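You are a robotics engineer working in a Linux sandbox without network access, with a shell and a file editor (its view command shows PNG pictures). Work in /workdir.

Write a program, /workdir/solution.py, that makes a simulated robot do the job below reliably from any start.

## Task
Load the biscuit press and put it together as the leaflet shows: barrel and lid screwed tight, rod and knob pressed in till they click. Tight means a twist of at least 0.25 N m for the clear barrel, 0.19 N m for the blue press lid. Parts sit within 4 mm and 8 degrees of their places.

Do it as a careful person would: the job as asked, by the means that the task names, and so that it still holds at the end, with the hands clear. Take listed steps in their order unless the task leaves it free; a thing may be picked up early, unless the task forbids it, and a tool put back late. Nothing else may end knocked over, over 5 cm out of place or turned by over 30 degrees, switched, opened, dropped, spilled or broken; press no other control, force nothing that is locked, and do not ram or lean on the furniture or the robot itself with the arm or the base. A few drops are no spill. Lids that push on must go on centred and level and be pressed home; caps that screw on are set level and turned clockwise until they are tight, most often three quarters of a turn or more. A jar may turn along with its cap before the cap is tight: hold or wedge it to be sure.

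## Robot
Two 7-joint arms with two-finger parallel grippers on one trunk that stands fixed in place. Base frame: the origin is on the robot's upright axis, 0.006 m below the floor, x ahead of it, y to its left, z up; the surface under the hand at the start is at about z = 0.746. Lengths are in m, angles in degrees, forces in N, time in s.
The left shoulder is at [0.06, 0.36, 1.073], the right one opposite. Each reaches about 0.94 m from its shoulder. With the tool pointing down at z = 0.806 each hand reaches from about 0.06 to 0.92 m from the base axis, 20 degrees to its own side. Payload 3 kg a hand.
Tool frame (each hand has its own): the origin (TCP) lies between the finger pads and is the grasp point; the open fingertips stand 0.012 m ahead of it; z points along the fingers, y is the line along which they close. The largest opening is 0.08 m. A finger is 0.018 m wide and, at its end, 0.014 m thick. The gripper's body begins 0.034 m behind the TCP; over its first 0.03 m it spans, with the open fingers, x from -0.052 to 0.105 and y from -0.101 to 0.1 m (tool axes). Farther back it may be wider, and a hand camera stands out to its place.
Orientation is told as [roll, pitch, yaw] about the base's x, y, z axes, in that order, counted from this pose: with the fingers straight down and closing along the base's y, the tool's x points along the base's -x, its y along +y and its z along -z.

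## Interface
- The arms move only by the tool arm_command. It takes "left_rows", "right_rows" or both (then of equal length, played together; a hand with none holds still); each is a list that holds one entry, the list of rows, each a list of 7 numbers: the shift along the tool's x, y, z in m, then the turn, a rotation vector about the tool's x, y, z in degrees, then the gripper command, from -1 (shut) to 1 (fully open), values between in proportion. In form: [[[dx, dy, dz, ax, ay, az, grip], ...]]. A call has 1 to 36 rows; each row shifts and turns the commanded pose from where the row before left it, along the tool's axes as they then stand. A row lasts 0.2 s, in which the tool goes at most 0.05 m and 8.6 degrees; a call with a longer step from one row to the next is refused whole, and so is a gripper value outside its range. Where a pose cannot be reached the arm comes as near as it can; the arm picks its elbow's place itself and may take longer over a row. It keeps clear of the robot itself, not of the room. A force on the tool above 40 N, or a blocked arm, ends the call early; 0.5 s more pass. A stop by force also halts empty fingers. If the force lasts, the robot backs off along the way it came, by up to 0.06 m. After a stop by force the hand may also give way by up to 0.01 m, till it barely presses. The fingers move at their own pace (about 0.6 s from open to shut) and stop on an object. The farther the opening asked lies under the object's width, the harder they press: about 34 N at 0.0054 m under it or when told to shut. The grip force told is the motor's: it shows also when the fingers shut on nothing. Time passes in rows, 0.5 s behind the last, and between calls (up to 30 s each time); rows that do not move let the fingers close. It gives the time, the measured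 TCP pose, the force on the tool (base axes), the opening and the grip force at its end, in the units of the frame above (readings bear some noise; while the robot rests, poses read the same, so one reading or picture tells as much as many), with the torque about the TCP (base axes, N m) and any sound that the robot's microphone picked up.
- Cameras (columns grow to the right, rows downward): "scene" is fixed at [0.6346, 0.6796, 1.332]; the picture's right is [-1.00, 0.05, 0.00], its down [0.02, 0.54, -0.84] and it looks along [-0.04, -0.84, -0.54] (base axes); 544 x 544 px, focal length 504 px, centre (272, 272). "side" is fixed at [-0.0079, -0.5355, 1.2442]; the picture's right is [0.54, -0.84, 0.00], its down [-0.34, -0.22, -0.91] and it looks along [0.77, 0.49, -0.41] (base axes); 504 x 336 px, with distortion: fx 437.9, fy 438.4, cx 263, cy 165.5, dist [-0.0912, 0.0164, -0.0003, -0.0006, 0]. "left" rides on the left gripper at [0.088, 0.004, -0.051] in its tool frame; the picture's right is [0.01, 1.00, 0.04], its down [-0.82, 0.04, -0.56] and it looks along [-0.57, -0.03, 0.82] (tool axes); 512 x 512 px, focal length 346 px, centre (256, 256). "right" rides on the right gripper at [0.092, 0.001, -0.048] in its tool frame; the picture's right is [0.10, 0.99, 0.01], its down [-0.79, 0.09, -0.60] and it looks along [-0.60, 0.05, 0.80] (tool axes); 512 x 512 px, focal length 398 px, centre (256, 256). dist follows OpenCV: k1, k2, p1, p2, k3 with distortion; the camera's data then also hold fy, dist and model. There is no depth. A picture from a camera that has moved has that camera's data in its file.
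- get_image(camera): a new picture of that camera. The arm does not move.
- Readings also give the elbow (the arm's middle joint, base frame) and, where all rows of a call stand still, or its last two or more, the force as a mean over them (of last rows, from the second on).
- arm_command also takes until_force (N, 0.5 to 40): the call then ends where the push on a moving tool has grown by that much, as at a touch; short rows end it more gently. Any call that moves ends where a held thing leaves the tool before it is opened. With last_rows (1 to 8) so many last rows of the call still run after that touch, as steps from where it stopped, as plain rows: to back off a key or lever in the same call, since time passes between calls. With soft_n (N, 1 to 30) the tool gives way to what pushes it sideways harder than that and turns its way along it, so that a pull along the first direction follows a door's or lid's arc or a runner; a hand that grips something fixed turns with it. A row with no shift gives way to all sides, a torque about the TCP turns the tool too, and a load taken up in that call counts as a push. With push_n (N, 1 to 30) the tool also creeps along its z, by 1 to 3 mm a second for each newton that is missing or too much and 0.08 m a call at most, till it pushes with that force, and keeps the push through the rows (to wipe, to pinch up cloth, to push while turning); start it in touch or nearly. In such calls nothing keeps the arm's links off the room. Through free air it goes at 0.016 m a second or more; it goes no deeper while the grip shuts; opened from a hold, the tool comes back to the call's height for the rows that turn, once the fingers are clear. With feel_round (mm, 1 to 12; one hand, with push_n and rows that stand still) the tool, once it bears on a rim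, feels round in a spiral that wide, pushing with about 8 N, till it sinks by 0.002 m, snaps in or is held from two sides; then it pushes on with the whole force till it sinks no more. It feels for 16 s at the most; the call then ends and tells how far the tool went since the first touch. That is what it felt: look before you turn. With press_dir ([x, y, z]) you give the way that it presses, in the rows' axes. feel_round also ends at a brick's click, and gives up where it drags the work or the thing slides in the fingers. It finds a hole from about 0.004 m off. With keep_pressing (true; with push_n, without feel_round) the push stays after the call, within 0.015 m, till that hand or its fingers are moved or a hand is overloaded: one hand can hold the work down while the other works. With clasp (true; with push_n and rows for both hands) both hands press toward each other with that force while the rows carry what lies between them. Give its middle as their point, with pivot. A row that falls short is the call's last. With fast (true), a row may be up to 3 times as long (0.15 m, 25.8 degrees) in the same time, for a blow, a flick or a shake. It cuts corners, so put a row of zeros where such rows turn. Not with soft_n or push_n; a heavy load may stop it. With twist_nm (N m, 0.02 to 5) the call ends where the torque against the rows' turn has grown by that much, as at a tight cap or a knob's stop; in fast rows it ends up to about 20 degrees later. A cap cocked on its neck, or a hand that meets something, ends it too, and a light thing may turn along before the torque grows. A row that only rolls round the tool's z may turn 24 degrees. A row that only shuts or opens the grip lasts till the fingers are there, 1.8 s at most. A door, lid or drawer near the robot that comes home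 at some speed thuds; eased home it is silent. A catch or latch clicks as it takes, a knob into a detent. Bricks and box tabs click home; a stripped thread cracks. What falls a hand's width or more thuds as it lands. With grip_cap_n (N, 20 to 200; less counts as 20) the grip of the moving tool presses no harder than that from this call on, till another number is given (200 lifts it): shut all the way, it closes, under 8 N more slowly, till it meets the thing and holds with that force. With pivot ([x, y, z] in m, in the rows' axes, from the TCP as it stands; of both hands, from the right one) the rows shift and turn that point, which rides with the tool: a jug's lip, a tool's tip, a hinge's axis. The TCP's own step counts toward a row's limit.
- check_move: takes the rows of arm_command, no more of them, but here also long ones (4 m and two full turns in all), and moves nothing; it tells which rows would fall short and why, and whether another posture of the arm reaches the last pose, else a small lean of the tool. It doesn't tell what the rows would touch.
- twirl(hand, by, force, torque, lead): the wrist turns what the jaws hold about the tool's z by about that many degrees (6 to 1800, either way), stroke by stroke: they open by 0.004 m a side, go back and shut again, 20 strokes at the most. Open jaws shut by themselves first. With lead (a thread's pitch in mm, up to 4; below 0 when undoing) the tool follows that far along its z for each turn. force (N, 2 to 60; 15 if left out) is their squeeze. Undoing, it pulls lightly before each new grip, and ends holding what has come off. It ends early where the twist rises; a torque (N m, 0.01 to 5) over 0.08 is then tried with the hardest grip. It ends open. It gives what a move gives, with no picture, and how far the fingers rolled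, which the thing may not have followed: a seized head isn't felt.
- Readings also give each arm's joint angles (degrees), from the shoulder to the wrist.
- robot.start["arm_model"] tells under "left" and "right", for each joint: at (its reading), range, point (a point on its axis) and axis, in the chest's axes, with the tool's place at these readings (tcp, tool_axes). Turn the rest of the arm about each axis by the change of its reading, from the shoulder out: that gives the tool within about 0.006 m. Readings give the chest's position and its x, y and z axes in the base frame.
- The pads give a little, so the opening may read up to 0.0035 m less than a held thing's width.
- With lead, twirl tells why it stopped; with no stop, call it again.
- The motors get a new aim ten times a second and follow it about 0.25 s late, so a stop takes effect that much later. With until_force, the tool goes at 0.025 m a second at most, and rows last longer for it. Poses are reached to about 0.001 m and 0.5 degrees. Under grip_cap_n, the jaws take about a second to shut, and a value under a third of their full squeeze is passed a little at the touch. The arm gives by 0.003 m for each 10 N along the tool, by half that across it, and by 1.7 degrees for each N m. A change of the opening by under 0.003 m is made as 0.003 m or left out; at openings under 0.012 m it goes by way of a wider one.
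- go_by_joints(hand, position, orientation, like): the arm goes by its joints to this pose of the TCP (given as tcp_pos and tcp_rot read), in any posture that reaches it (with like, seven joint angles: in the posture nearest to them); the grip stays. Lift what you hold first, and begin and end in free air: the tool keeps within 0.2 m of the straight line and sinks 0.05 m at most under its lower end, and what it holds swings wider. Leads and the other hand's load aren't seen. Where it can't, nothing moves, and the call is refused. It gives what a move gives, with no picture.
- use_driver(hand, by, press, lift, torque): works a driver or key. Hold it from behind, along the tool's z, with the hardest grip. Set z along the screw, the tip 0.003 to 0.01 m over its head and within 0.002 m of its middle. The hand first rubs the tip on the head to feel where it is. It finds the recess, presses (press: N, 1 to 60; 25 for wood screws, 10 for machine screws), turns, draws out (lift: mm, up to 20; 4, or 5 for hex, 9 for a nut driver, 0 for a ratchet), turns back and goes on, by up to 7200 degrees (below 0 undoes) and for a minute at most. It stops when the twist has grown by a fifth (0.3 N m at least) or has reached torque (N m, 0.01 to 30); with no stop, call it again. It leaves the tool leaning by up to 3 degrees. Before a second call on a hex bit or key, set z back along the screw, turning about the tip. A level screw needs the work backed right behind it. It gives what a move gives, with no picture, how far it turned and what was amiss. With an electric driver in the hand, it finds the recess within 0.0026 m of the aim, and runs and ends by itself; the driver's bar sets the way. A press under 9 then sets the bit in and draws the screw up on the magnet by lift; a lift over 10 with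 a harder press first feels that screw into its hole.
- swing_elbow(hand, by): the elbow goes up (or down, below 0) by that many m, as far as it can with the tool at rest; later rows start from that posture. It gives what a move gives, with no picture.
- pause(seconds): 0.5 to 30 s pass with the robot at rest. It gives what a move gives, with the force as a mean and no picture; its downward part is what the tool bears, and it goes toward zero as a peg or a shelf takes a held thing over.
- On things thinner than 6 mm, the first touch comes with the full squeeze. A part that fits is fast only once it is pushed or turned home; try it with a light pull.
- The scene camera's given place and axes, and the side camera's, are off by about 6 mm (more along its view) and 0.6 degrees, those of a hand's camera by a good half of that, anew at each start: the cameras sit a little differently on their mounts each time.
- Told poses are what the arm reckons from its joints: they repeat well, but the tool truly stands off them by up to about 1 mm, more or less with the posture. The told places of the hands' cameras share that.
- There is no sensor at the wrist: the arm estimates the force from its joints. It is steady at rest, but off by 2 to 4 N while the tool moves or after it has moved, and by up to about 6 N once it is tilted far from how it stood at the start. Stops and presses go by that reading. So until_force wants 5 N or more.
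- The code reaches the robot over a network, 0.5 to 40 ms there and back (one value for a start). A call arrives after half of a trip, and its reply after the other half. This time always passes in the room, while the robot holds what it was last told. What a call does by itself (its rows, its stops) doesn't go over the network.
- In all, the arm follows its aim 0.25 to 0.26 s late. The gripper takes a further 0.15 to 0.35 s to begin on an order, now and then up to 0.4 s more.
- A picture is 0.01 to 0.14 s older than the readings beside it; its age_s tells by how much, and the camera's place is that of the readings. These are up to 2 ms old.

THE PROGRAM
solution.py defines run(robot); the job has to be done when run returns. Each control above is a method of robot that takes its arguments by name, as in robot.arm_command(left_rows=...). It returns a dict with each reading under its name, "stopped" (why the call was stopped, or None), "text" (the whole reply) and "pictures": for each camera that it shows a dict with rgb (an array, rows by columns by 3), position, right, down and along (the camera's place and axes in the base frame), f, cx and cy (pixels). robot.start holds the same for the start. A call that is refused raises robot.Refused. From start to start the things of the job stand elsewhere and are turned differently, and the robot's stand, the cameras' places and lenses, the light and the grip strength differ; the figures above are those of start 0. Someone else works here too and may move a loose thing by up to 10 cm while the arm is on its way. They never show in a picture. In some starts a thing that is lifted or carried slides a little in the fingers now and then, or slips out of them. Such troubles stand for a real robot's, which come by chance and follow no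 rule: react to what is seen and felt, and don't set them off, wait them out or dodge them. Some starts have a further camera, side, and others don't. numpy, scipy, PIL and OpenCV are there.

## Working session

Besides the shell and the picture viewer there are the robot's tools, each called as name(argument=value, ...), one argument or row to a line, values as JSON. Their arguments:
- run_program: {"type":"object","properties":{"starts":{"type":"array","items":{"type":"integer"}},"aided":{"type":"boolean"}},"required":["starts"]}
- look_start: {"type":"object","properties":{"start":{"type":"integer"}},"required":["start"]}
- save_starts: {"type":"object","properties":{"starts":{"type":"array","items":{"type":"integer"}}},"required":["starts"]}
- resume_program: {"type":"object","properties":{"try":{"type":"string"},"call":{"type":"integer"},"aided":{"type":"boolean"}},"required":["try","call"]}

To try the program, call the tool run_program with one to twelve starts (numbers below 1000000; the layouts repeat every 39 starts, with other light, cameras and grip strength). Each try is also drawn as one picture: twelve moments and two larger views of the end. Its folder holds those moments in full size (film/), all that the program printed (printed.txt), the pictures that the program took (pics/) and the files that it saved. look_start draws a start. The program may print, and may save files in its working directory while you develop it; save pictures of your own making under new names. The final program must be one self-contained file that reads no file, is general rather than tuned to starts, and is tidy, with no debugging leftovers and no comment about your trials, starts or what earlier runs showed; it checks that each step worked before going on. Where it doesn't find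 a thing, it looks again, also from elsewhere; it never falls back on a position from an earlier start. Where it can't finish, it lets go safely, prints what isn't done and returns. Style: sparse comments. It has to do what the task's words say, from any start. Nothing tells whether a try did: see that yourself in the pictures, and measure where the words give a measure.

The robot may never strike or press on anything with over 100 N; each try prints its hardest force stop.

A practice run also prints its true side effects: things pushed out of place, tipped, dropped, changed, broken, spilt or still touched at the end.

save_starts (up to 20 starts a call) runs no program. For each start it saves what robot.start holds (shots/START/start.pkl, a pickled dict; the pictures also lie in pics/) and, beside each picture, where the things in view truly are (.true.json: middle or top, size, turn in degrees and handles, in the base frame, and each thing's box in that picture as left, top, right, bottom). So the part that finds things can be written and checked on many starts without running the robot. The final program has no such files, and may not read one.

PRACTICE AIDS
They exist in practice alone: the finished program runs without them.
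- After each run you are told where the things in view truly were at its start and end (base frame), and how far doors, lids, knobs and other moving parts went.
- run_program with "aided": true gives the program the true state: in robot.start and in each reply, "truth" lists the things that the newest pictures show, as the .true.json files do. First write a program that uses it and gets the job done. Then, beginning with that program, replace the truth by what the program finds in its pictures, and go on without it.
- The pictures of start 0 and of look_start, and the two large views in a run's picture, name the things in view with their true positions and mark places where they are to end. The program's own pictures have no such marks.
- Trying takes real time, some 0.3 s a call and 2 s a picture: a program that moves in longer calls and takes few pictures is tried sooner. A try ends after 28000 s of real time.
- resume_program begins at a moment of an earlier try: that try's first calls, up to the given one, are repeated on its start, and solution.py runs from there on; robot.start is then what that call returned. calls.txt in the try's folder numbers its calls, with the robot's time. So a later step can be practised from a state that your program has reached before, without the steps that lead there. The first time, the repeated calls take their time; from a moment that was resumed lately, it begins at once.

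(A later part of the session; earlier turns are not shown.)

```bash
cd /workdir && cat dev/parts.py dev/view.py
```

```text
# Colour classes: ranges of log(red / green), log(blue / green) and log(brightness / the picture's median).
GREY = (-0.2, 0.2), (-0.25, 0.2), (-0.9, 1.5)
CLEAR = (-0.15, 0.18), (-0.22, 0.15), (-0.6, 0.7)
WHITE = (-0.16, 0.18), (-0.28, 0.15), (-0.15, 1.5)
BLACK = (-0.2, 0.2), (-0.22, 0.2), (-2.5, -0.05)
GOLD = (-0.08, 0.55), (-2.2, -0.25), (-1.4, 1.5)
TAN = (0, 0.45), (-1.3, -0.25), (-0.7, 1.2)
RED = (0.45, 2.2), (-1.2, 0.35), (-1.8, 0.8)
BLUE = (-1.2, -0.08), (0.15, 1), (-1.4, 1)
MIRROR = (-0.2, 0.45), (-0.7, 0.2), (-1, 1.5)

# Nominal shapes in mm, as tubes (inner radius, outer radius, bottom, top); one common scale is measured.
# A part may start on a stand of some height, have a bar across it, or not lie level when it is on its side.
SHAPES = {
    "foot": dict(tubes=[(24.3, 28.65, 12.5, 25), (20, 28.6, 0, 12.5)], colour=GREY),
    "disc": dict(tubes=[(0, 23.45, 0, 2.8)], colour=GOLD, stand=31),
    "barrel": dict(tubes=[(21, 23, 0, 100), (0, 23.8, 0.5, 9), (0, 23.8, 91, 99.5)], colour=CLEAR),
    "dough": dict(tubes=[(0, 19.3, 0, 79.5)], colour=TAN),
    "piston": dict(tubes=[(0, 20.1, 0, 10), (6.3, 10.4, 10, 28)], colour=WHITE, slump=117),
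    "rod": dict(tubes=[(0, 5.9, 0, 65.5), (0, 3.75, 65.5, 92)], colour=MIRROR, stand=4),
    "lid": dict(tubes=[(6.5, 27.8, 21.8, 25.8), (21, 28.7, 10, 21.8), (24.3, 28.7, 0, 10)], colour=BLUE),
    "collar": dict(tubes=[(6.5, 11.65, 0, 17.8)], colour=RED),
    "handle": dict(tubes=[(4.5, 10.7, 0, 15.8)], colour=BLACK, bar=(41.7, 8, 7)),
    "knob": dict(tubes=[(0, 11.65, 10, 18.7), (4, 11.65, 0, 10)], colour=BLUE),
}


class Part:
    """A part of the press. Its pose is that of its middle, with z along its axis."""

    scale = 1.0

    def __init__(self, name, tubes, colour, stand=0, bar=None, slump=90):
        self.name, self.colour, self.stand, self.bar, self.slump = name, colour, stand, bar, slump
        self.tubes = np.array(tubes, float)
        self.tubes[:, 2:] -= self.tubes[:, 3].max() / 2
        self.reversible = name in ("disc", "barrel", "dough", "collar", "handle")
        self.one_sided = name in ("foot", "piston", "lid", "knob")
        self.pose = None

    @property
    def centre(self):
        return self.pose[:3, 3].copy()

    @property
    def length(self):
        return mm(2 * self.tubes[:, 3].max())

    @property
    def radius(self):
        return mm(self.tubes[:, 1].max())

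    @property
    def lying(self):
        return abs(self.pose[2, 2]) < 0.7

    @property
    def inverted(self):
        return self.pose[2, 2] < -0.7 and not self.reversible

    @property
    def directed(self):
        """Whether it matters how the part is turned on the table."""
        return self.lying or bool(self.bar)

    def faces(self):
        """For each face that the part can rest on, the usual one first, the ways it may be turned."""
        yaws = [turn(Z * yaw) for yaw in range(0, 180 if self.reversible else 360, 10)]
        upright, lying = yaws if self.bar else yaws[:1], [yaw @ turn(X * self.slump) for yaw in yaws]
        faces = {"barrel": [lying, upright], "disc": [upright]}.get(self.name, [upright, lying])
        return faces + [[turn(X * 180)]] * self.one_sided

    def toppled(self, pose):
        """The pose turned onto the nearest face that the part can rest on."""
        tilt = np.degrees(np.arccos(np.clip(pose[2, 2], -1, 1)))
        return turn(unit(np.cross(Z, pose[:3, 2])) * min(np.subtract((0, self.slump, 180), tilt), key=abs), pose[:3, 3]) @ pose

    def holds(self, local, margin):
        """Which points (nominal mm, in the part's frame) lie in the part grown by the margin."""
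        spread, height = np.hypot(local[..., 0], local[..., 1]), local[..., 2]
        inside = (np.abs(local) < np.add(self.bar, margin)).all(-1) if self.bar else False
        for inner, outer, bottom, top in self.tubes + np.array([-1, 1, -1, 1]) * margin:
            inside = inside | (spread > inner) & (spread < outer) & (height > bottom) & (height < top)
        return inside

    def gaps(self, points, pose):
        """How far the points lie outside the part's bounds."""
        x, y, z = np.abs(apply(np.linalg.inv(pose), points)).T
        spread = np.hypot((x - mm(self.bar[0] - 7)).clip(0) if self.bar else x, y)
        return np.hypot((spread - self.radius).clip(0), (z - self.length / 2).clip(0))

    def hides(self, points, eye, pose, margin=-0.25):
        local, eye = (apply(np.linalg.inv(pose), p) / mm(1) for p in (points, eye))
        steps = np.linspace(0.8, 10, 40)[:, None, None] ** 2
        return self.holds(local + unit(eye - local) * steps, margin).any(0)

    def outline(self, pose, eye, spacing):
        """Points and directions of the edges that show from the eye."""
        toward = apply(np.linalg.inv(pose), eye) / mm(1)
        points, tangents = [], []

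        def line(a, b):
            count = max(2, int(np.linalg.norm(b - a) / spacing))
            points.append(np.linspace(a, b, 2 * count + 1)[1::2])
            tangents.append(np.tile(unit(b - a), (count, 1)))

        rims = [rim for tube in self.tubes for rim in itertools.product(tube[:2], tube[2:])]
        for radius, height in rims:
            if radius and rims.count((radius, height)) == 1:  # flush joints do not show
                spokes = circle(np.linspace(0, 360, max(12, int(6.3 * radius / spacing)), endpoint=False))
                points.append(radius * spokes + Z * height)
                tangents.append(np.cross(Z, spokes))
        for inner, outer, bottom, top in self.tubes:
            spread = np.hypot(*toward[:2])
            for radius in (outer, inner * (self.colour is CLEAR)):
                if 0 < radius < spread:
                    for side in circle(heading(toward) + np.degrees(np.arccos(radius / spread)) * np.array([-1, 1])):
                        line(radius * side + Z * bottom, radius * side + Z * top)
        if self.bar:
            box = corners(np.negative(self.bar), self.bar)
            for a, b in itertools.combinations(box, 2):
                if (a != b).sum() == 1:
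                    line(a, b)
        points, tangents = apply(pose, mm(np.concatenate(points))), np.concatenate(tangents) @ pose[:3, :3].T
        shown = np.linalg.norm(np.cross(tangents, unit(eye - points)), axis=1) > 0.3
        if self.colour is not CLEAR:
            shown &= ~self.hides(points, eye, pose)
        return points[shown], tangents[shown]

    def surface(self, pose=None):
        """Points spread over the outside."""
        points = [corners(np.negative(self.bar), self.bar) * [share, 1, 1] for share in np.linspace(0.3, 1, 5) if self.bar]
        for _, outer, bottom, top in self.tubes:
            rim = outer * circle(np.linspace(0, 360, int(outer) + 4, endpoint=False))
            points += [rim + Z * height for height in np.linspace(bottom, top, int((top - bottom) / 9) + 2)]
        return apply(self.pose if pose is None else pose, mm(np.concatenate(points)))

    def bulk(self):
        """Points spread over the outside and through the inside."""
        return np.concatenate([self.centre + share * (self.surface() - self.centre) for share in (1, 0.6, 0.2)])

    def patch(self, pose):
        """Points that show the part's colour."""
        inner, outer, bottom, top = self.tubes[0]
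        if self.bar or abs(pose[2, 2]) < 0.7:
            return apply(pose, mm(np.linspace(-0.7, 0.7, 12)[:, None] * (X * self.bar[0] if self.bar else Z * self.tubes[:, 3].max())))
        height = (top + bottom) / 2 + np.sign(pose[2, 2]) * max(0, (top - bottom) / 2 - 3)
        return apply(pose, mm(circle(np.arange(0, 360, 30)) * max(0.7 * outer, (inner + outer) / 2) + Z * height))


def mm(nominal):
    return nominal * Part.scale / 1000


def circle(angles):
    angles = np.radians(angles)
    return np.stack([np.cos(angles), np.sin(angles), 0 * angles], -1)


def corners(low, high):
    return np.stack(np.meshgrid(*np.transpose([low, high])), -1).reshape(-1, 3)


def finger_boxes(width):
    """Opposite corners of the pads and of the fingers above them, in the tool frame."""
    boxes = np.array([[[-9, 0, -5], [9, 14, 12]], [[-10.5, 2, -34], [10.5, 25, -5]]]) / 1000 + Y * width / 2
    return np.sort(np.concatenate([boxes, boxes * [1, -1, 1]]), axis=1)


def sample(image, pixels):
    flat = np.zeros((pixels.size // 512 + 1, 256, 2), np.float32)
    flat.reshape(-1)[:pixels.size] = pixels.reshape(-1)
    values = cv2.remap(image, flat, None, cv2.INTER_LINEAR).reshape(-1, *image.shape[2:])
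    return values[:pixels.size // 2].reshape(pixels.shape[:-1] + image.shape[2:])


def vertex(before, at, after):
    """Where between three samples their parabola is lowest."""
    return np.clip((before - after) / (2 * (before + after - 2 * at) + 1e-6), -0.5, 0.5)


class View:
    """One picture of a hand camera. The error of its mount (shift and turn, tool axes) is shared with its other pictures."""

    def __init__(self, picture, tool, width, error):
        self.picture, self.tool, self.width, self.error = picture, tool, width, error
        self.told = shift(picture["position"])
        self.told[:3, :3] = np.transpose([picture["right"], picture["down"], picture["along"]])
        self.focal, self.centre = picture["f"], np.array([picture["cx"], picture["cy"]]) - 0.5
        self.image = np.asarray(picture["rgb"], np.float32)
        self.mount(error)
        self.free = np.zeros(self.image.shape[:2], np.float32)
        self.free[3:-3, 3:-3] = 1
        for low, high in finger_boxes(width):
            self.blank(apply(tool, corners(low - 0.003, high + 0.003)))

    def shrunk(self, factor):
        small = {key: self.picture[key] * factor for key in ("f", "cx", "cy")}
        small["rgb"] = cv2.resize(self.image, None, fx=factor, fy=factor, interpolation=cv2.INTER_AREA)
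        return View({**self.picture, **small}, self.tool, self.width, self.error)

    def mount(self, error):
        self.position = self.told[:3, 3] + self.tool[:3, :3] @ error[:3]
        self.axes = (turn(self.tool[:3, :3] @ error[3:]) @ self.told)[:3, :3].T

    def displace(self, vector):
        self.told = shift(vector) @ self.told
        self.mount(self.error)

    def project(self, points):
        local = (points - self.position) @ self.axes.T
        return self.focal * local[..., :2] / np.maximum(local[..., 2:], 0.005) + self.centre

    def rays(self, pixels):
        return (pixels - self.centre) / self.focal @ self.axes[:2] + self.axes[2]

    def normals(self, points, tangents):
        along = unit(self.project(points + tangents * 1e-4) - self.project(points))
        return along[:, ::-1] * [1, -1]

    def blank(self, points):
        cv2.fillConvexPoly(self.free, cv2.convexHull(self.project(points).astype(np.int32)), 0)

    def sees(self, points):
        return sample(self.free, self.project(points)) > 0.99

    def hues(self):
        smooth = cv2.GaussianBlur(self.image, (0, 0), 1) + 8
        light = smooth.mean(2)
        return np.log(np.dstack([smooth[..., 0] / smooth[..., 1], smooth[..., 2] / smooth[..., 1], light / np.median(light[::4, ::4])]))

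    def likeness(self, colour, pixels):
        low, high = np.transpose(colour).astype(np.float32)
        hues = sample(self.hues, pixels)
        from_above = self.axes[2, 2] < -0.55  # the sides of things lie in shade
        beyond = np.maximum(low - hues, hues - high).clip(0) @ np.float32([12, 8, 3 * from_above])
        return (1 - beyond).clip(0)

    def glints(self):
        """How much brighter than its surroundings the brightest spot near each pixel is."""
        blue = np.log(self.image[..., 2] + 8)
        return cv2.dilate(cv2.GaussianBlur(blue, (0, 0), 1.5) - cv2.GaussianBlur(blue, (0, 0), 7), np.ones((9, 9)))

    def shows_table(self, points):
        """Which of the points fall on pixels of the table's colour."""
        middle = square(20, 0.0075) * [1, 3, 1] + [0.6, 0, TABLE]
        middle = middle[self.sees(middle)]
        if not len(middle):
            return np.zeros(len(points), bool)
        table = np.median(sample(self.hues, self.project(middle)), 0)
        return (np.abs(sample(self.hues, self.project(points)) - table) < [0.08, 0.1, 0.6]).all(1)

    def grain(self):
        """The doubled angle of the edges' normals, as vectors whose length saturates with contrast."""
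        smooth = cv2.GaussianBlur(np.sqrt(self.image + 8), (0, 0), 1)
        du, dv = cv2.Sobel(smooth, -1, 1, 0, scale=1 / 8), cv2.Sobel(smooth, -1, 0, 1, scale=1 / 8)
        uu, vv, uv = (cv2.GaussianBlur(product.mean(2), (0, 0), 0.8) for product in (du * du, dv * dv, du * dv))
        return np.dstack([uu - vv, 2 * uv]) / (uu + vv + 0.1 ** 2)[..., None]


def stereo(view, others):
    """Sweeps level planes through pictures taken side by side; gives the table's height and the points above it."""
    def detail(one):
        light = np.sqrt(one.image + 8)
        return cv2.GaussianBlur(light, (0, 0), 0.9) - cv2.GaussianBlur(light, (0, 0), 5)

    def height(index):
        return view.position[2] - 1 / (0.7 + 0.06 * index)

    def landing(pixels, level):
        rays = view.rays(pixels)
        return view.position + rays * ((level - view.position[2]) / rays[:, 2])[:, None]

    frame = np.float32([[128, 64], [384, 64], [384, 256], [128, 256]])
    levels = height(np.arange(135))
    own, details = detail(view), [detail(other) for other in others]
    costs = []
    for level in levels:
        cost, valid = 0, view.free
        for other, image in zip(others, details):
            warp = cv2.getPerspectiveTransform(np.float32(other.project(landing(frame, level))), frame), own.shape[1::-1]
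            cost = cost + cv2.absdiff(cv2.warpPerspective(image, *warp), own)
            valid = valid * cv2.warpPerspective(other.free, *warp, flags=cv2.INTER_NEAREST)
        costs.append(cv2.blur(cv2.transform(cost, np.ones((1, 3))) + 1000 * (1 - valid), (7, 7))[::2, ::2].copy())
    costs = np.array(costs)

    near = np.flatnonzero(np.abs(levels - TABLE) < 0.045)
    judged = costs[near].max(0) < 15
    votes = np.log(costs[near][:, judged] + 0.01).mean(1)
    top = 1 + votes[1:-1].argmin()
    table = height(near[top] + vertex(*votes[top - 1:top + 2]))

    best = 1 + costs[1:-1].argmin(0)
    around = np.take_along_axis(costs, best + np.arange(-1, 2)[:, None, None], 0)
    rival = np.where(np.abs(np.arange(len(levels), dtype=np.int16)[:, None, None] - np.int16(best)) > 3, costs, 99).min(0)
    sure = judged & (around[1] < 0.7 * rival) & (around[1] < 0.65 * costs[levels < table + 0.005].min(0))
    rows, columns = np.nonzero(cv2.filterSpeckles(np.int16(best * sure), 0, 14, 1)[0])
    level = height(best + vertex(*around))[rows, columns]
    return table, landing(2.0 * np.stack([columns, rows], 1), level)
```

```bash
cd /workdir && cat dev/find.py dev/plan.py
```

```text
Fit = collections.namedtuple("Fit", "motion growth mount score worst")


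def edges(part, pose, view, spacing, cover):
    points, tangents = part.outline(pose, view.position, spacing)
    shown = np.ones(len(points), bool)
    for other in cover:
        if other is not part and other.colour is not CLEAR:
            shown &= ~other.hides(points, view.position, other.pose)
    return points[shown], view.normals(points[shown], tangents[shown])


def match(part, pose, view, offsets, cover=(), spacing=5):
    """How well the picture shows the part at each offset from the pose, and how much of it is in sight there."""
    points, normals = edges(part, pose, view, spacing, cover)
    if len(points) < 6:
        return np.zeros((2, len(offsets)))
    moves = np.float32(view.project(pose[:3, 3] + offsets) - view.project(pose[:3, 3]))[:, None]
    pixels = moves + np.float32(view.project(points))
    u, v = np.float32(normals.T)
    free = sample(view.free, pixels)
    grain = sample(view.grain, pixels)
    score = (free * (grain[..., 0] * (u * u - v * v) + grain[..., 1] * 2 * u * v)).sum(1) / (free.sum(1) + 2)
    pixels = moves + np.float32(view.project(part.patch(pose)))
    tint = np.maximum(view.likeness(part.colour, pixels), 0.5 - sample(view.free, pixels)).mean(1)
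    return score.clip(0) * np.minimum(1, tint / 0.6), np.clip(2 * free.mean(1) - 0.6, 0, 1)


def square(count, step):
    line = np.arange(-count, count + 1) * step
    return np.stack(np.meshgrid(line, line, [0]), -1).reshape(-1, 3)


def search(part, views, rests, cells, cover=()):
    """Scores and poses, best first, of the part in any of its resting poses near any of the cells."""
    middle = rests[0][:3, 3]
    seen = np.array([view.sees(cells + middle) for view in views])
    alike = np.array([np.max([view.likeness(part.colour, view.project(cells + point))
                              for point in (part.patch(rests[0])[::3] if len(rests) == 1 else [middle])], 0) for view in views])
    likely = (seen * alike).sum(0) > 0.6 * seen.sum(0)
    offsets = square(8, 0.0025)
    found = []
    for tile in np.unique(np.round(cells[likely] / 0.035), axis=0) * 0.035:
        near = sorted((view for view in views if view.sees(tile + middle + offsets[::36]).mean() > 0.3),
                      key=lambda view: np.linalg.norm(view.position - tile - middle))[:4]
        for rest in rests * bool(near):
            total, weight = 0, 0.5
            for view in near:
                score, sight = match(part, shift(tile) @ rest, view, offsets, cover)
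                total += sight * (0.8 * cv2.dilate(score.reshape(17, 17), np.ones((3, 3))).ravel() + 0.2 * score)
                weight += sight
                if (total / weight).max() < 0.14 and weight.min() > 1.4:
                    break
            found.append(((total / weight).max(), shift(tile + offsets[(total / weight).argmax()]) @ rest))
    return sorted(found, key=lambda item: -item[0])


def agreement(items, views, offsets, cover=(), spacing=5):
    """How well all the views show the items, which are parts with their poses, at each offset."""
    score, sight = np.stack([match(*item, view, offsets, cover, spacing) for item in items for view in views], 1)
    return (score * sight).sum(0) / (sight.sum(0) + 0.3)


def settle(part, views, pose, rise, cover=()):
    """The best score within a few mm of the pose, and the pose that has it."""
    offsets = np.concatenate([square(7, 0.0005) + Z * height for height in np.arange(-rise, rise + 1e-6, 0.00075)])
    scores = agreement([(part, pose)], views, offsets, cover, 2.5) * (1 - 18 * np.linalg.norm(offsets, axis=1))
    return scores.max(), shift(offsets[scores.argmax()]) @ pose


def leaning(part, views, centre, tilts, rise, cover=()):
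    """The pose near the centre that matches best, among those that lean by one of the tilts."""
    leans = {tuple(circle(side) * tilt) for side in range(0, 360, 30) for tilt in tilts}
    return max((settle(part, views, shift(centre) @ turn(lean), rise, cover) for lean in leans), key=lambda item: item[0])[1]


def nearest_edges(view, pixels, normals, reach):
    """How far along each normal the picture's edge lies, and how clear it is."""
    steps = np.arange(-reach - 2, reach + 2.1, 0.5)
    across = pixels[:, None] + steps[:, None] * normals[:, None]
    along = normals[:, None, ::-1] * [1, -1]
    profile = sum(sample(view.image, across + along * side) for side in (-2, -1, 0, 1, 2)) / 5
    slope = np.linalg.norm(ndimage.gaussian_filter1d(profile, 1.3, axis=1, order=1, mode="nearest"), axis=2)
    before, at, after = slope[:, :-2], slope[:, 1:-1], slope[:, 2:]
    clarity = at ** 2 / (at ** 2 + 3 ** 2 + 0.1 * at.max(1, keepdims=True) ** 2) * (at >= before) * (at > after)
    clarity *= (sample(view.free, across[:, 1:-1]) > 0.99) & (sample(view.free, pixels[:, None]) > 0.99)
    pick = np.arange(len(pixels)), (clarity * np.exp(-(steps[1:-1] / reach) ** 2)).argmax(1)
    distance = steps[1:-1][pick[1]] + 0.5 * vertex(-before[pick], -at[pick], -after[pick])
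    return distance, clarity[pick]


def fit(group, views, freedom, slack=(0, 0), axes=np.eye(3), cover=(), roam=0.006):
    """Draws a rigid group of parts onto the edges in the views.

    freedom is the expected spread of its shift and turn in the given axes and of its scale, slack that of the mounts.
    Returns the motion of the group, its change of scale, the change of the last view's mount, and how well it matches,
    on the whole and at worst."""
    mounts = [id(view.error) for view in views]
    slots = [slice(7 + 6 * mounts.index(mount), 13 + 6 * mounts.index(mount)) for mount in mounts]
    spread = np.concatenate([freedom, *[np.repeat(slack, 3)] * len(views)])
    centre = group[-1].centre
    state = np.zeros(len(spread))

    def update():
        for view, slot in zip(views, slots):
            view.mount(view.error + state[slot])
        motion = shift(axes @ state[:3]) @ turn(axes @ state[3:6], centre)
        grow = shift(centre) @ np.diag([*[1 + state[6]] * 3, 1]) @ shift(-centre)
        return motion, [(part, motion @ grow @ part.pose) for part in group]

    motion, posed = update()
    for reach in [0, 5] * bool(roam) + [3, 2, 2]:
        rows, gaps, weights = [], [], []
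        for view, slot in zip(views, slots):
            if not reach:
                step = 1.3 * np.linalg.norm(view.position - centre) / view.focal
                offsets = square(int(roam / step) + 1, step) @ view.axes
                jump = offsets[sum(np.prod(match(*item, view, offsets, cover), 0) for item in posed).argmax()]
            for part, pose in posed:
                points, normals = edges(part, pose, view, 1.5, cover)
                pixels = view.project(points)
                if reach:
                    gap, clarity = nearest_edges(view, pixels, normals, reach)
                else:
                    gap, clarity = (normals * (view.project(points + jump) - pixels)).sum(1), view.sees(points)
                sight, lever = points - view.position, points - centre
                rate = view.focal * normals @ view.axes[:2] - np.outer((normals * (pixels - view.centre)).sum(1), view.axes[2])
                rate /= np.maximum(sight @ view.axes[2], 0.005)[:, None]
                row = np.zeros((len(points), len(state)))
                row[:, :7] = np.column_stack([rate @ axes, np.radians(np.cross(lever, rate)) @ axes, (lever * rate).sum(1)])
                row[:, slot] = -np.hstack([rate @ view.tool[:3, :3], np.radians(np.cross(sight, rate)) @ view.tool[:3, :3]])
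                rows.append(row * spread)
                gaps.append(gap + row @ state)
                weights.append(clarity)
        rows, gaps, weights = map(np.concatenate, (rows, gaps, weights))
        solution = state / np.maximum(spread, 1e-9)
        for width in np.geomspace(reach, 0.5, 7) if reach else (100, 30, 10):
            trust = rows.T * weights / (1 + ((gaps - rows @ solution) / width) ** 2) ** 2
            solution = np.linalg.solve(trust @ rows + (2 if reach else 100) * np.eye(len(state)), trust @ gaps)
        state = solution * spread
        motion, posed = update()
    score, sight = np.hstack([match(*item, view, np.zeros((1, 3)), cover) for view in views for item in posed])
    for view in views:
        view.mount(view.error)
    return Fit(motion, state[6], state[slots[-1]], score @ sight / (sight.sum() + 0.1), score[sight > 0.3].min(initial=1))


def fit_either_way(part, views, freedom, slack, **options):
    """Fits a loose part, and turns it over if that explains clearly more edges; returns its pose and the fit."""
    found = []
    for part.pose in [part.pose @ turn(X * 180)] * (part.one_sided and not part.lying) + [part.pose]:
        result = fit([part], views, freedom, slack, **options)
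        count = sum(len(edges(part, part.pose, view, 2.5, ())[0]) for view in views) * (1 + 0.08 * part.pose[2, 2])
        found.append((count, result.motion @ part.pose, result))
    chance = max(result.score for _, _, result in found) / 2
    return max(found, key=lambda item: item[0] * (item[2].score - chance))[1:]


def clear_fits(part, views, rests, slack):
    """Searches close views for a part that has rolled or toppled; returns the poses and fits that leave no doubt."""
    expected, found = part.pose, []
    for score, part.pose in search(part, [view.shrunk(0.375) for view in views], rests, square(5, 0.008) + part.centre * [1, 1, 0])[:4]:
        if score > 0.15:
            found.append(fit_either_way(part, views, [0.005, 0.005, 0.0007, 0, 0, 8 * part.directed, 0.01], slack, roam=0.004))
    part.pose = expected
    return [(pose, result) for pose, result in found if result.score > 0.5]


# Opposite corners of boxes round the hand (tool frame) and round its camera (from the lens).
BODY = np.array([[[-21, -104, -100], [21, 104, -34]], [[-53, -16, -80], [0, 16, -43]], [[0, -12, -102], [90, 12, -62]],
                 [[-25, -100, -145], [25, 100, -100]], [[-50, -50, -290], [50, 50, -97]]]) / 1000
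CAMERA = np.array([[[-15, -17, -35], [5, 17, 6]], [[5, -17, -35], [22, 17, -4]]]) / 1000
AMPLE = 0.025
PARKING = 0.36, 0.43, 12


def body_boxes(arm):
    return np.concatenate([BODY, CAMERA + arm.eye])


def hand_points(arm):
    grids = [np.meshgrid(*[np.linspace(a, b, int((b - a) / 0.02) + 2) for a, b in zip(low, high)])
             for low, high in np.concatenate([finger_boxes(arm.width), body_boxes(arm)])]
    return apply(arm.pose, np.concatenate([np.stack(grid, -1).reshape(-1, 3) for grid in grids]))


def lowest(boxes, tool):
    return (boxes * tool[2, :3]).min(1).sum(1).min() + tool[2, 3]


class Planner:
    """Picks poses and paths that the arms reach and that keep them off the things on the table."""

    def __init__(self, scene):
        self.scene = scene

    def room(self, arm, tools, width, skip=(), alone=False, stretch=0.0006):
        """The clearance at each tool pose, up to AMPLE; negative where it collides or is out of reach, and the postures."""
        tools = np.reshape(tools, (-1, 4, 4))
        joints, miss = arm.chain.solve(tools)
        points = np.concatenate([self.scene.obstacles([*skip, *arm.load]), hand_points(arm.other)[:0 if alone else None]])
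        boxes = np.concatenate([finger_boxes(width), body_boxes(arm)])
        spare = np.where(np.arange(len(boxes)) < 4, 0.0015, 0.005)
        middles, halves = boxes.mean(1), np.diff(boxes, axis=1)[:, 0] / 2
        _, links, axes = arm.chain.forward(joints)
        wrist, elbow = links[:, 5], links[:, 3]
        bulge = wrist - 0.075 * arm.sign * axes[:, 5]  # the wrist's housing stands out to one side
        forearm = np.concatenate([np.linspace(wrist, elbow, 8), np.linspace(bulge, elbow, 8), [(wrist + bulge) / 2]])
        result = cKDTree(points).query(forearm, distance_upper_bound=0.1)[0].min(0) - 0.07
        result = np.where(miss < stretch, np.minimum(result, AMPLE), -1)
        for part, grip in arm.load.items():
            result = np.minimum(result, (part.surface(grip) @ tools[:, 2, :3].T).min(0) + tools[:, 2, 3] - self.scene.level + 0.004)
        for i in np.flatnonzero(result > 0):
            local = (points - tools[i, :3, 3]) @ tools[i, :3, :3]
            local = local[(np.abs(local - [0.03, 0, -0.1]) < [0.115, 0.13, 0.22]).all(1)]
            gaps = np.linalg.norm((np.abs(local[:, None] - middles) - halves).clip(0), axis=2) - spare
            result[i] = min(gaps.min(initial=result[i]), lowest(body_boxes(arm), tools[i]) - self.scene.level - 0.004,
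                            *[part.gaps(local, grip).min(initial=1) for part, grip in arm.load.items()])
        return result, joints

    def rank(self, options, width, skip=(), alone=False):
        """The feasible options (cost, arm, poses), best first, weighing cost against clearance and against turning the hand."""
        ranked = []
        for arm in {option[1] for option in options}:
            own = [option for option in options if option[1] is arm]
            rooms, joints = self.room(arm, [poses for _, _, poses in own], width, skip, alone)
            strains = (np.abs(joints[:, 4:] - [0, 95, -45]) - [45, 75, 125]).clip(0) @ [0.3, 1.5, 0.5]
            for (cost, _, poses), room, strain in zip(own, rooms.reshape(len(own), -1).min(1), strains.reshape(len(own), -1).max(1)):
                if room > 0:
                    turning = np.linalg.norm(between(arm.pose, poses[0])[1])
                    crossing = max(0, -arm.sign * poses[0][1, 3])
                    ranked.append((cost + strain + 0.3 / (room + 0.003) + 0.03 * turning + 100 * crossing, arm, poses))
        if not ranked:
            raise Cramped("there is no room for the hand")
        return [option[1:] for option in sorted(ranked, key=lambda option: option[0])]

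    def go(self, options, width, skip=(), alone=False):
        """Travels to the first pose of the best option that there is a way to; empty fingers take that width."""
        for arm, poses in self.rank(options, width, skip, alone)[:12]:
            with contextlib.suppress(Cramped):
                self.travel(arm, poses[0], None if arm.load else width)
                return arm, poses
        raise Cramped("there is no free way for the hand")

    def route(self, arm, goal, height, straight, inward):
        """A path by way of that height, maybe drawing in first. The hand turns as its joints would, so it never winds up."""
        start = arm.pose
        ends = [raised(pose, max(0, height - pose[2, 3])) for pose in (start, goal)]
        outward = [(pose[:3, 3] - arm.chain.points[1]) * [1, 1, 0] for pose in ends]
        drawn = [shift(-unit(way) * np.clip(np.linalg.norm(way) - 0.55, 0, inward)) @ pose for way, pose in zip(outward, ends)]
        joints, miss = arm.chain.solve(drawn + ends)
        reached = np.where((miss < 0.002)[:, None, None], drawn + ends, arm.chain.forward(joints)[0])
        count = 7 if np.linalg.norm(between(start, goal)[1]) > 15 else 2
        stops = arm.chain.forward(np.linspace(*joints[:2], count))[0]
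        stops[[0, -1]] = reached[:2]
        if straight:
            stops[:, :3, 3] = np.linspace(stops[0, :3, 3], stops[-1, :3, 3], count)
        first = [reached[2], reached[2]] if height > start[2, 3] else []
        last = [reached[3], reached[3]] if height > goal[2, 3] else []
        stops = stops if inward else stops[1:-1]
        return subdivide(start, [*first, *stops, *last, goal], 0.02 if arm.load else 0.04, 8.4)

    def travel(self, arm, goal, opening=None):
        """Moves through free air, as low as is safe."""
        if opening is not None:
            arm.opening = min(opening, OPEN)
        if abs(arm.reading("joint angles")[4]) > 145:
            self.unwind(arm)
        way = goal[:3, 3] - arm.pose[:3, 3]
        if arm.load and way[2] > 0.04 and np.hypot(*way[:2]) > 0.16:  # a load is carried low and lifted late
            with contextlib.suppress(Cramped):
                self.travel(arm, shift(-0.12 * unit(way * [1, 1, 0]) + Z * (0.005 - way[2])) @ goal)
        width = max(arm.width, arm.opening)
        best = (-1, None)
        low, top = sorted((arm.pose[2, 3], goal[2, 3]))
        heights = [0, *np.arange(low + 0.06, top - 0.03, 0.07)[:2], *(top + np.array([0, 0.04, 0.09, 0.15, 0.22, 0.3]))]
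        for straight, inward, height in itertools.product((True, False), (0, 0.15), heights):
            path = self.route(arm, goal, height, straight, inward)
            rooms = self.room(arm, [arm.pose, *subdivide(arm.pose, path, 0.014, 8.5)], width, stretch=0.008)[0]
            wanted = min(0.024 if arm.load else 0.015, 0.8 * rooms[0], 0.8 * rooms[-1])
            first = np.argmax(rooms > 0)
            best = max(best, (rooms[min(first, 3):].min(), path), key=lambda item: item[0])
            if best[0] >= max(wanted, 1e-6 if rooms[0] > 0 else 0.005):
                break
        if best[0] <= 0:
            if self.sidestep(arm, width):
                return self.travel(arm, goal)
            raise Cramped("there is no free way for the hand")
        arm.aim = arm.pose
        if not arm.follow(best[1]):
            raise (Trouble if "force" in str(arm.rig.reply["stopped"]) else Cramped)(f"the {arm.side} arm stopped on its way")

    def unwind(self, arm):
        """Rights a wrist that has flipped over, high above the table: it bends the other way and rolls back."""
        for _ in range(30):
            if arm.pose[2, 3] < TABLE + 0.28:
                arm.trim(raised(arm.pose, 0.04))
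        flipped = arm.reading("joint angles")
        bent, righted = ([*flipped[:4], roll, 35, flipped[6]] for roll in (flipped[4], 0))
        arm.move(*arm.chain.forward(np.vstack([np.linspace(flipped, bent, 12), np.linspace(bent, righted, 24)]))[0])

    def sidestep(self, arm, width):
        """Gets the hand out from under what keeps it from rising; returns whether it did."""
        ways = np.vstack([np.zeros(3), 0.04 * circle(np.arange(0, 360, 30))])
        paths = [[shift(way * min(1, i / 4) + Z * 0.01 * max(0, i - 4)) @ arm.pose for i in range(1, 20)] for way in ways]
        rooms = self.room(arm, paths, width, stretch=0.008)[0].reshape(len(ways), -1).min(1)
        return rooms[0] < 0.002 and rooms.max() > 0.005 and arm.trim(shift(ways[rooms.argmax()]) @ arm.pose, step=0.01)

    def station(self, arm, x, y, lean):
        """The tool pose that puts the camera high over a place on the arm's side, leaning ahead."""
        tool = tool_pose((0, 0, 0), 0, arm.pitch - lean)
        return shift([x, y * arm.sign, TABLE + 0.425] - tool[:3, :3] @ arm.eye) @ tool

    def watch(self, arm, point, bearing):
        """Puts the camera where it sees the point from the side, from about that bearing."""
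        things = self.scene.obstacles([*self.scene.press, *arm.other.load])
        options = []
        for swing, reach, slope in itertools.product(range(-24, 25, 12), (0.215, 0.245, 0.28, 0.32), (13, 20, 26, 33)):
            eye = point + reach * (circle(bearing + swing) + Z * np.tan(np.radians(slope)))
            tool = tool_pose((0, 0, 0), bearing + swing + 180, slope + arm.pitch - 85)
            hidden = distance(np.linspace(point, eye, 20)[6:], things).min() < 0.025
            options.append((abs(swing) + 300 * reach + 2 * abs(slope - 26) + 60 * hidden, arm, [shift(eye - tool[:3, :3] @ arm.eye) @ tool]))
        self.go(options, OPEN)

    def park(self, arm):
        goal = self.station(arm, *PARKING)
        if np.linalg.norm(between(arm.pose, goal)[0]) > 0.03:
            self.travel(arm, goal)
        arm.relax()
```

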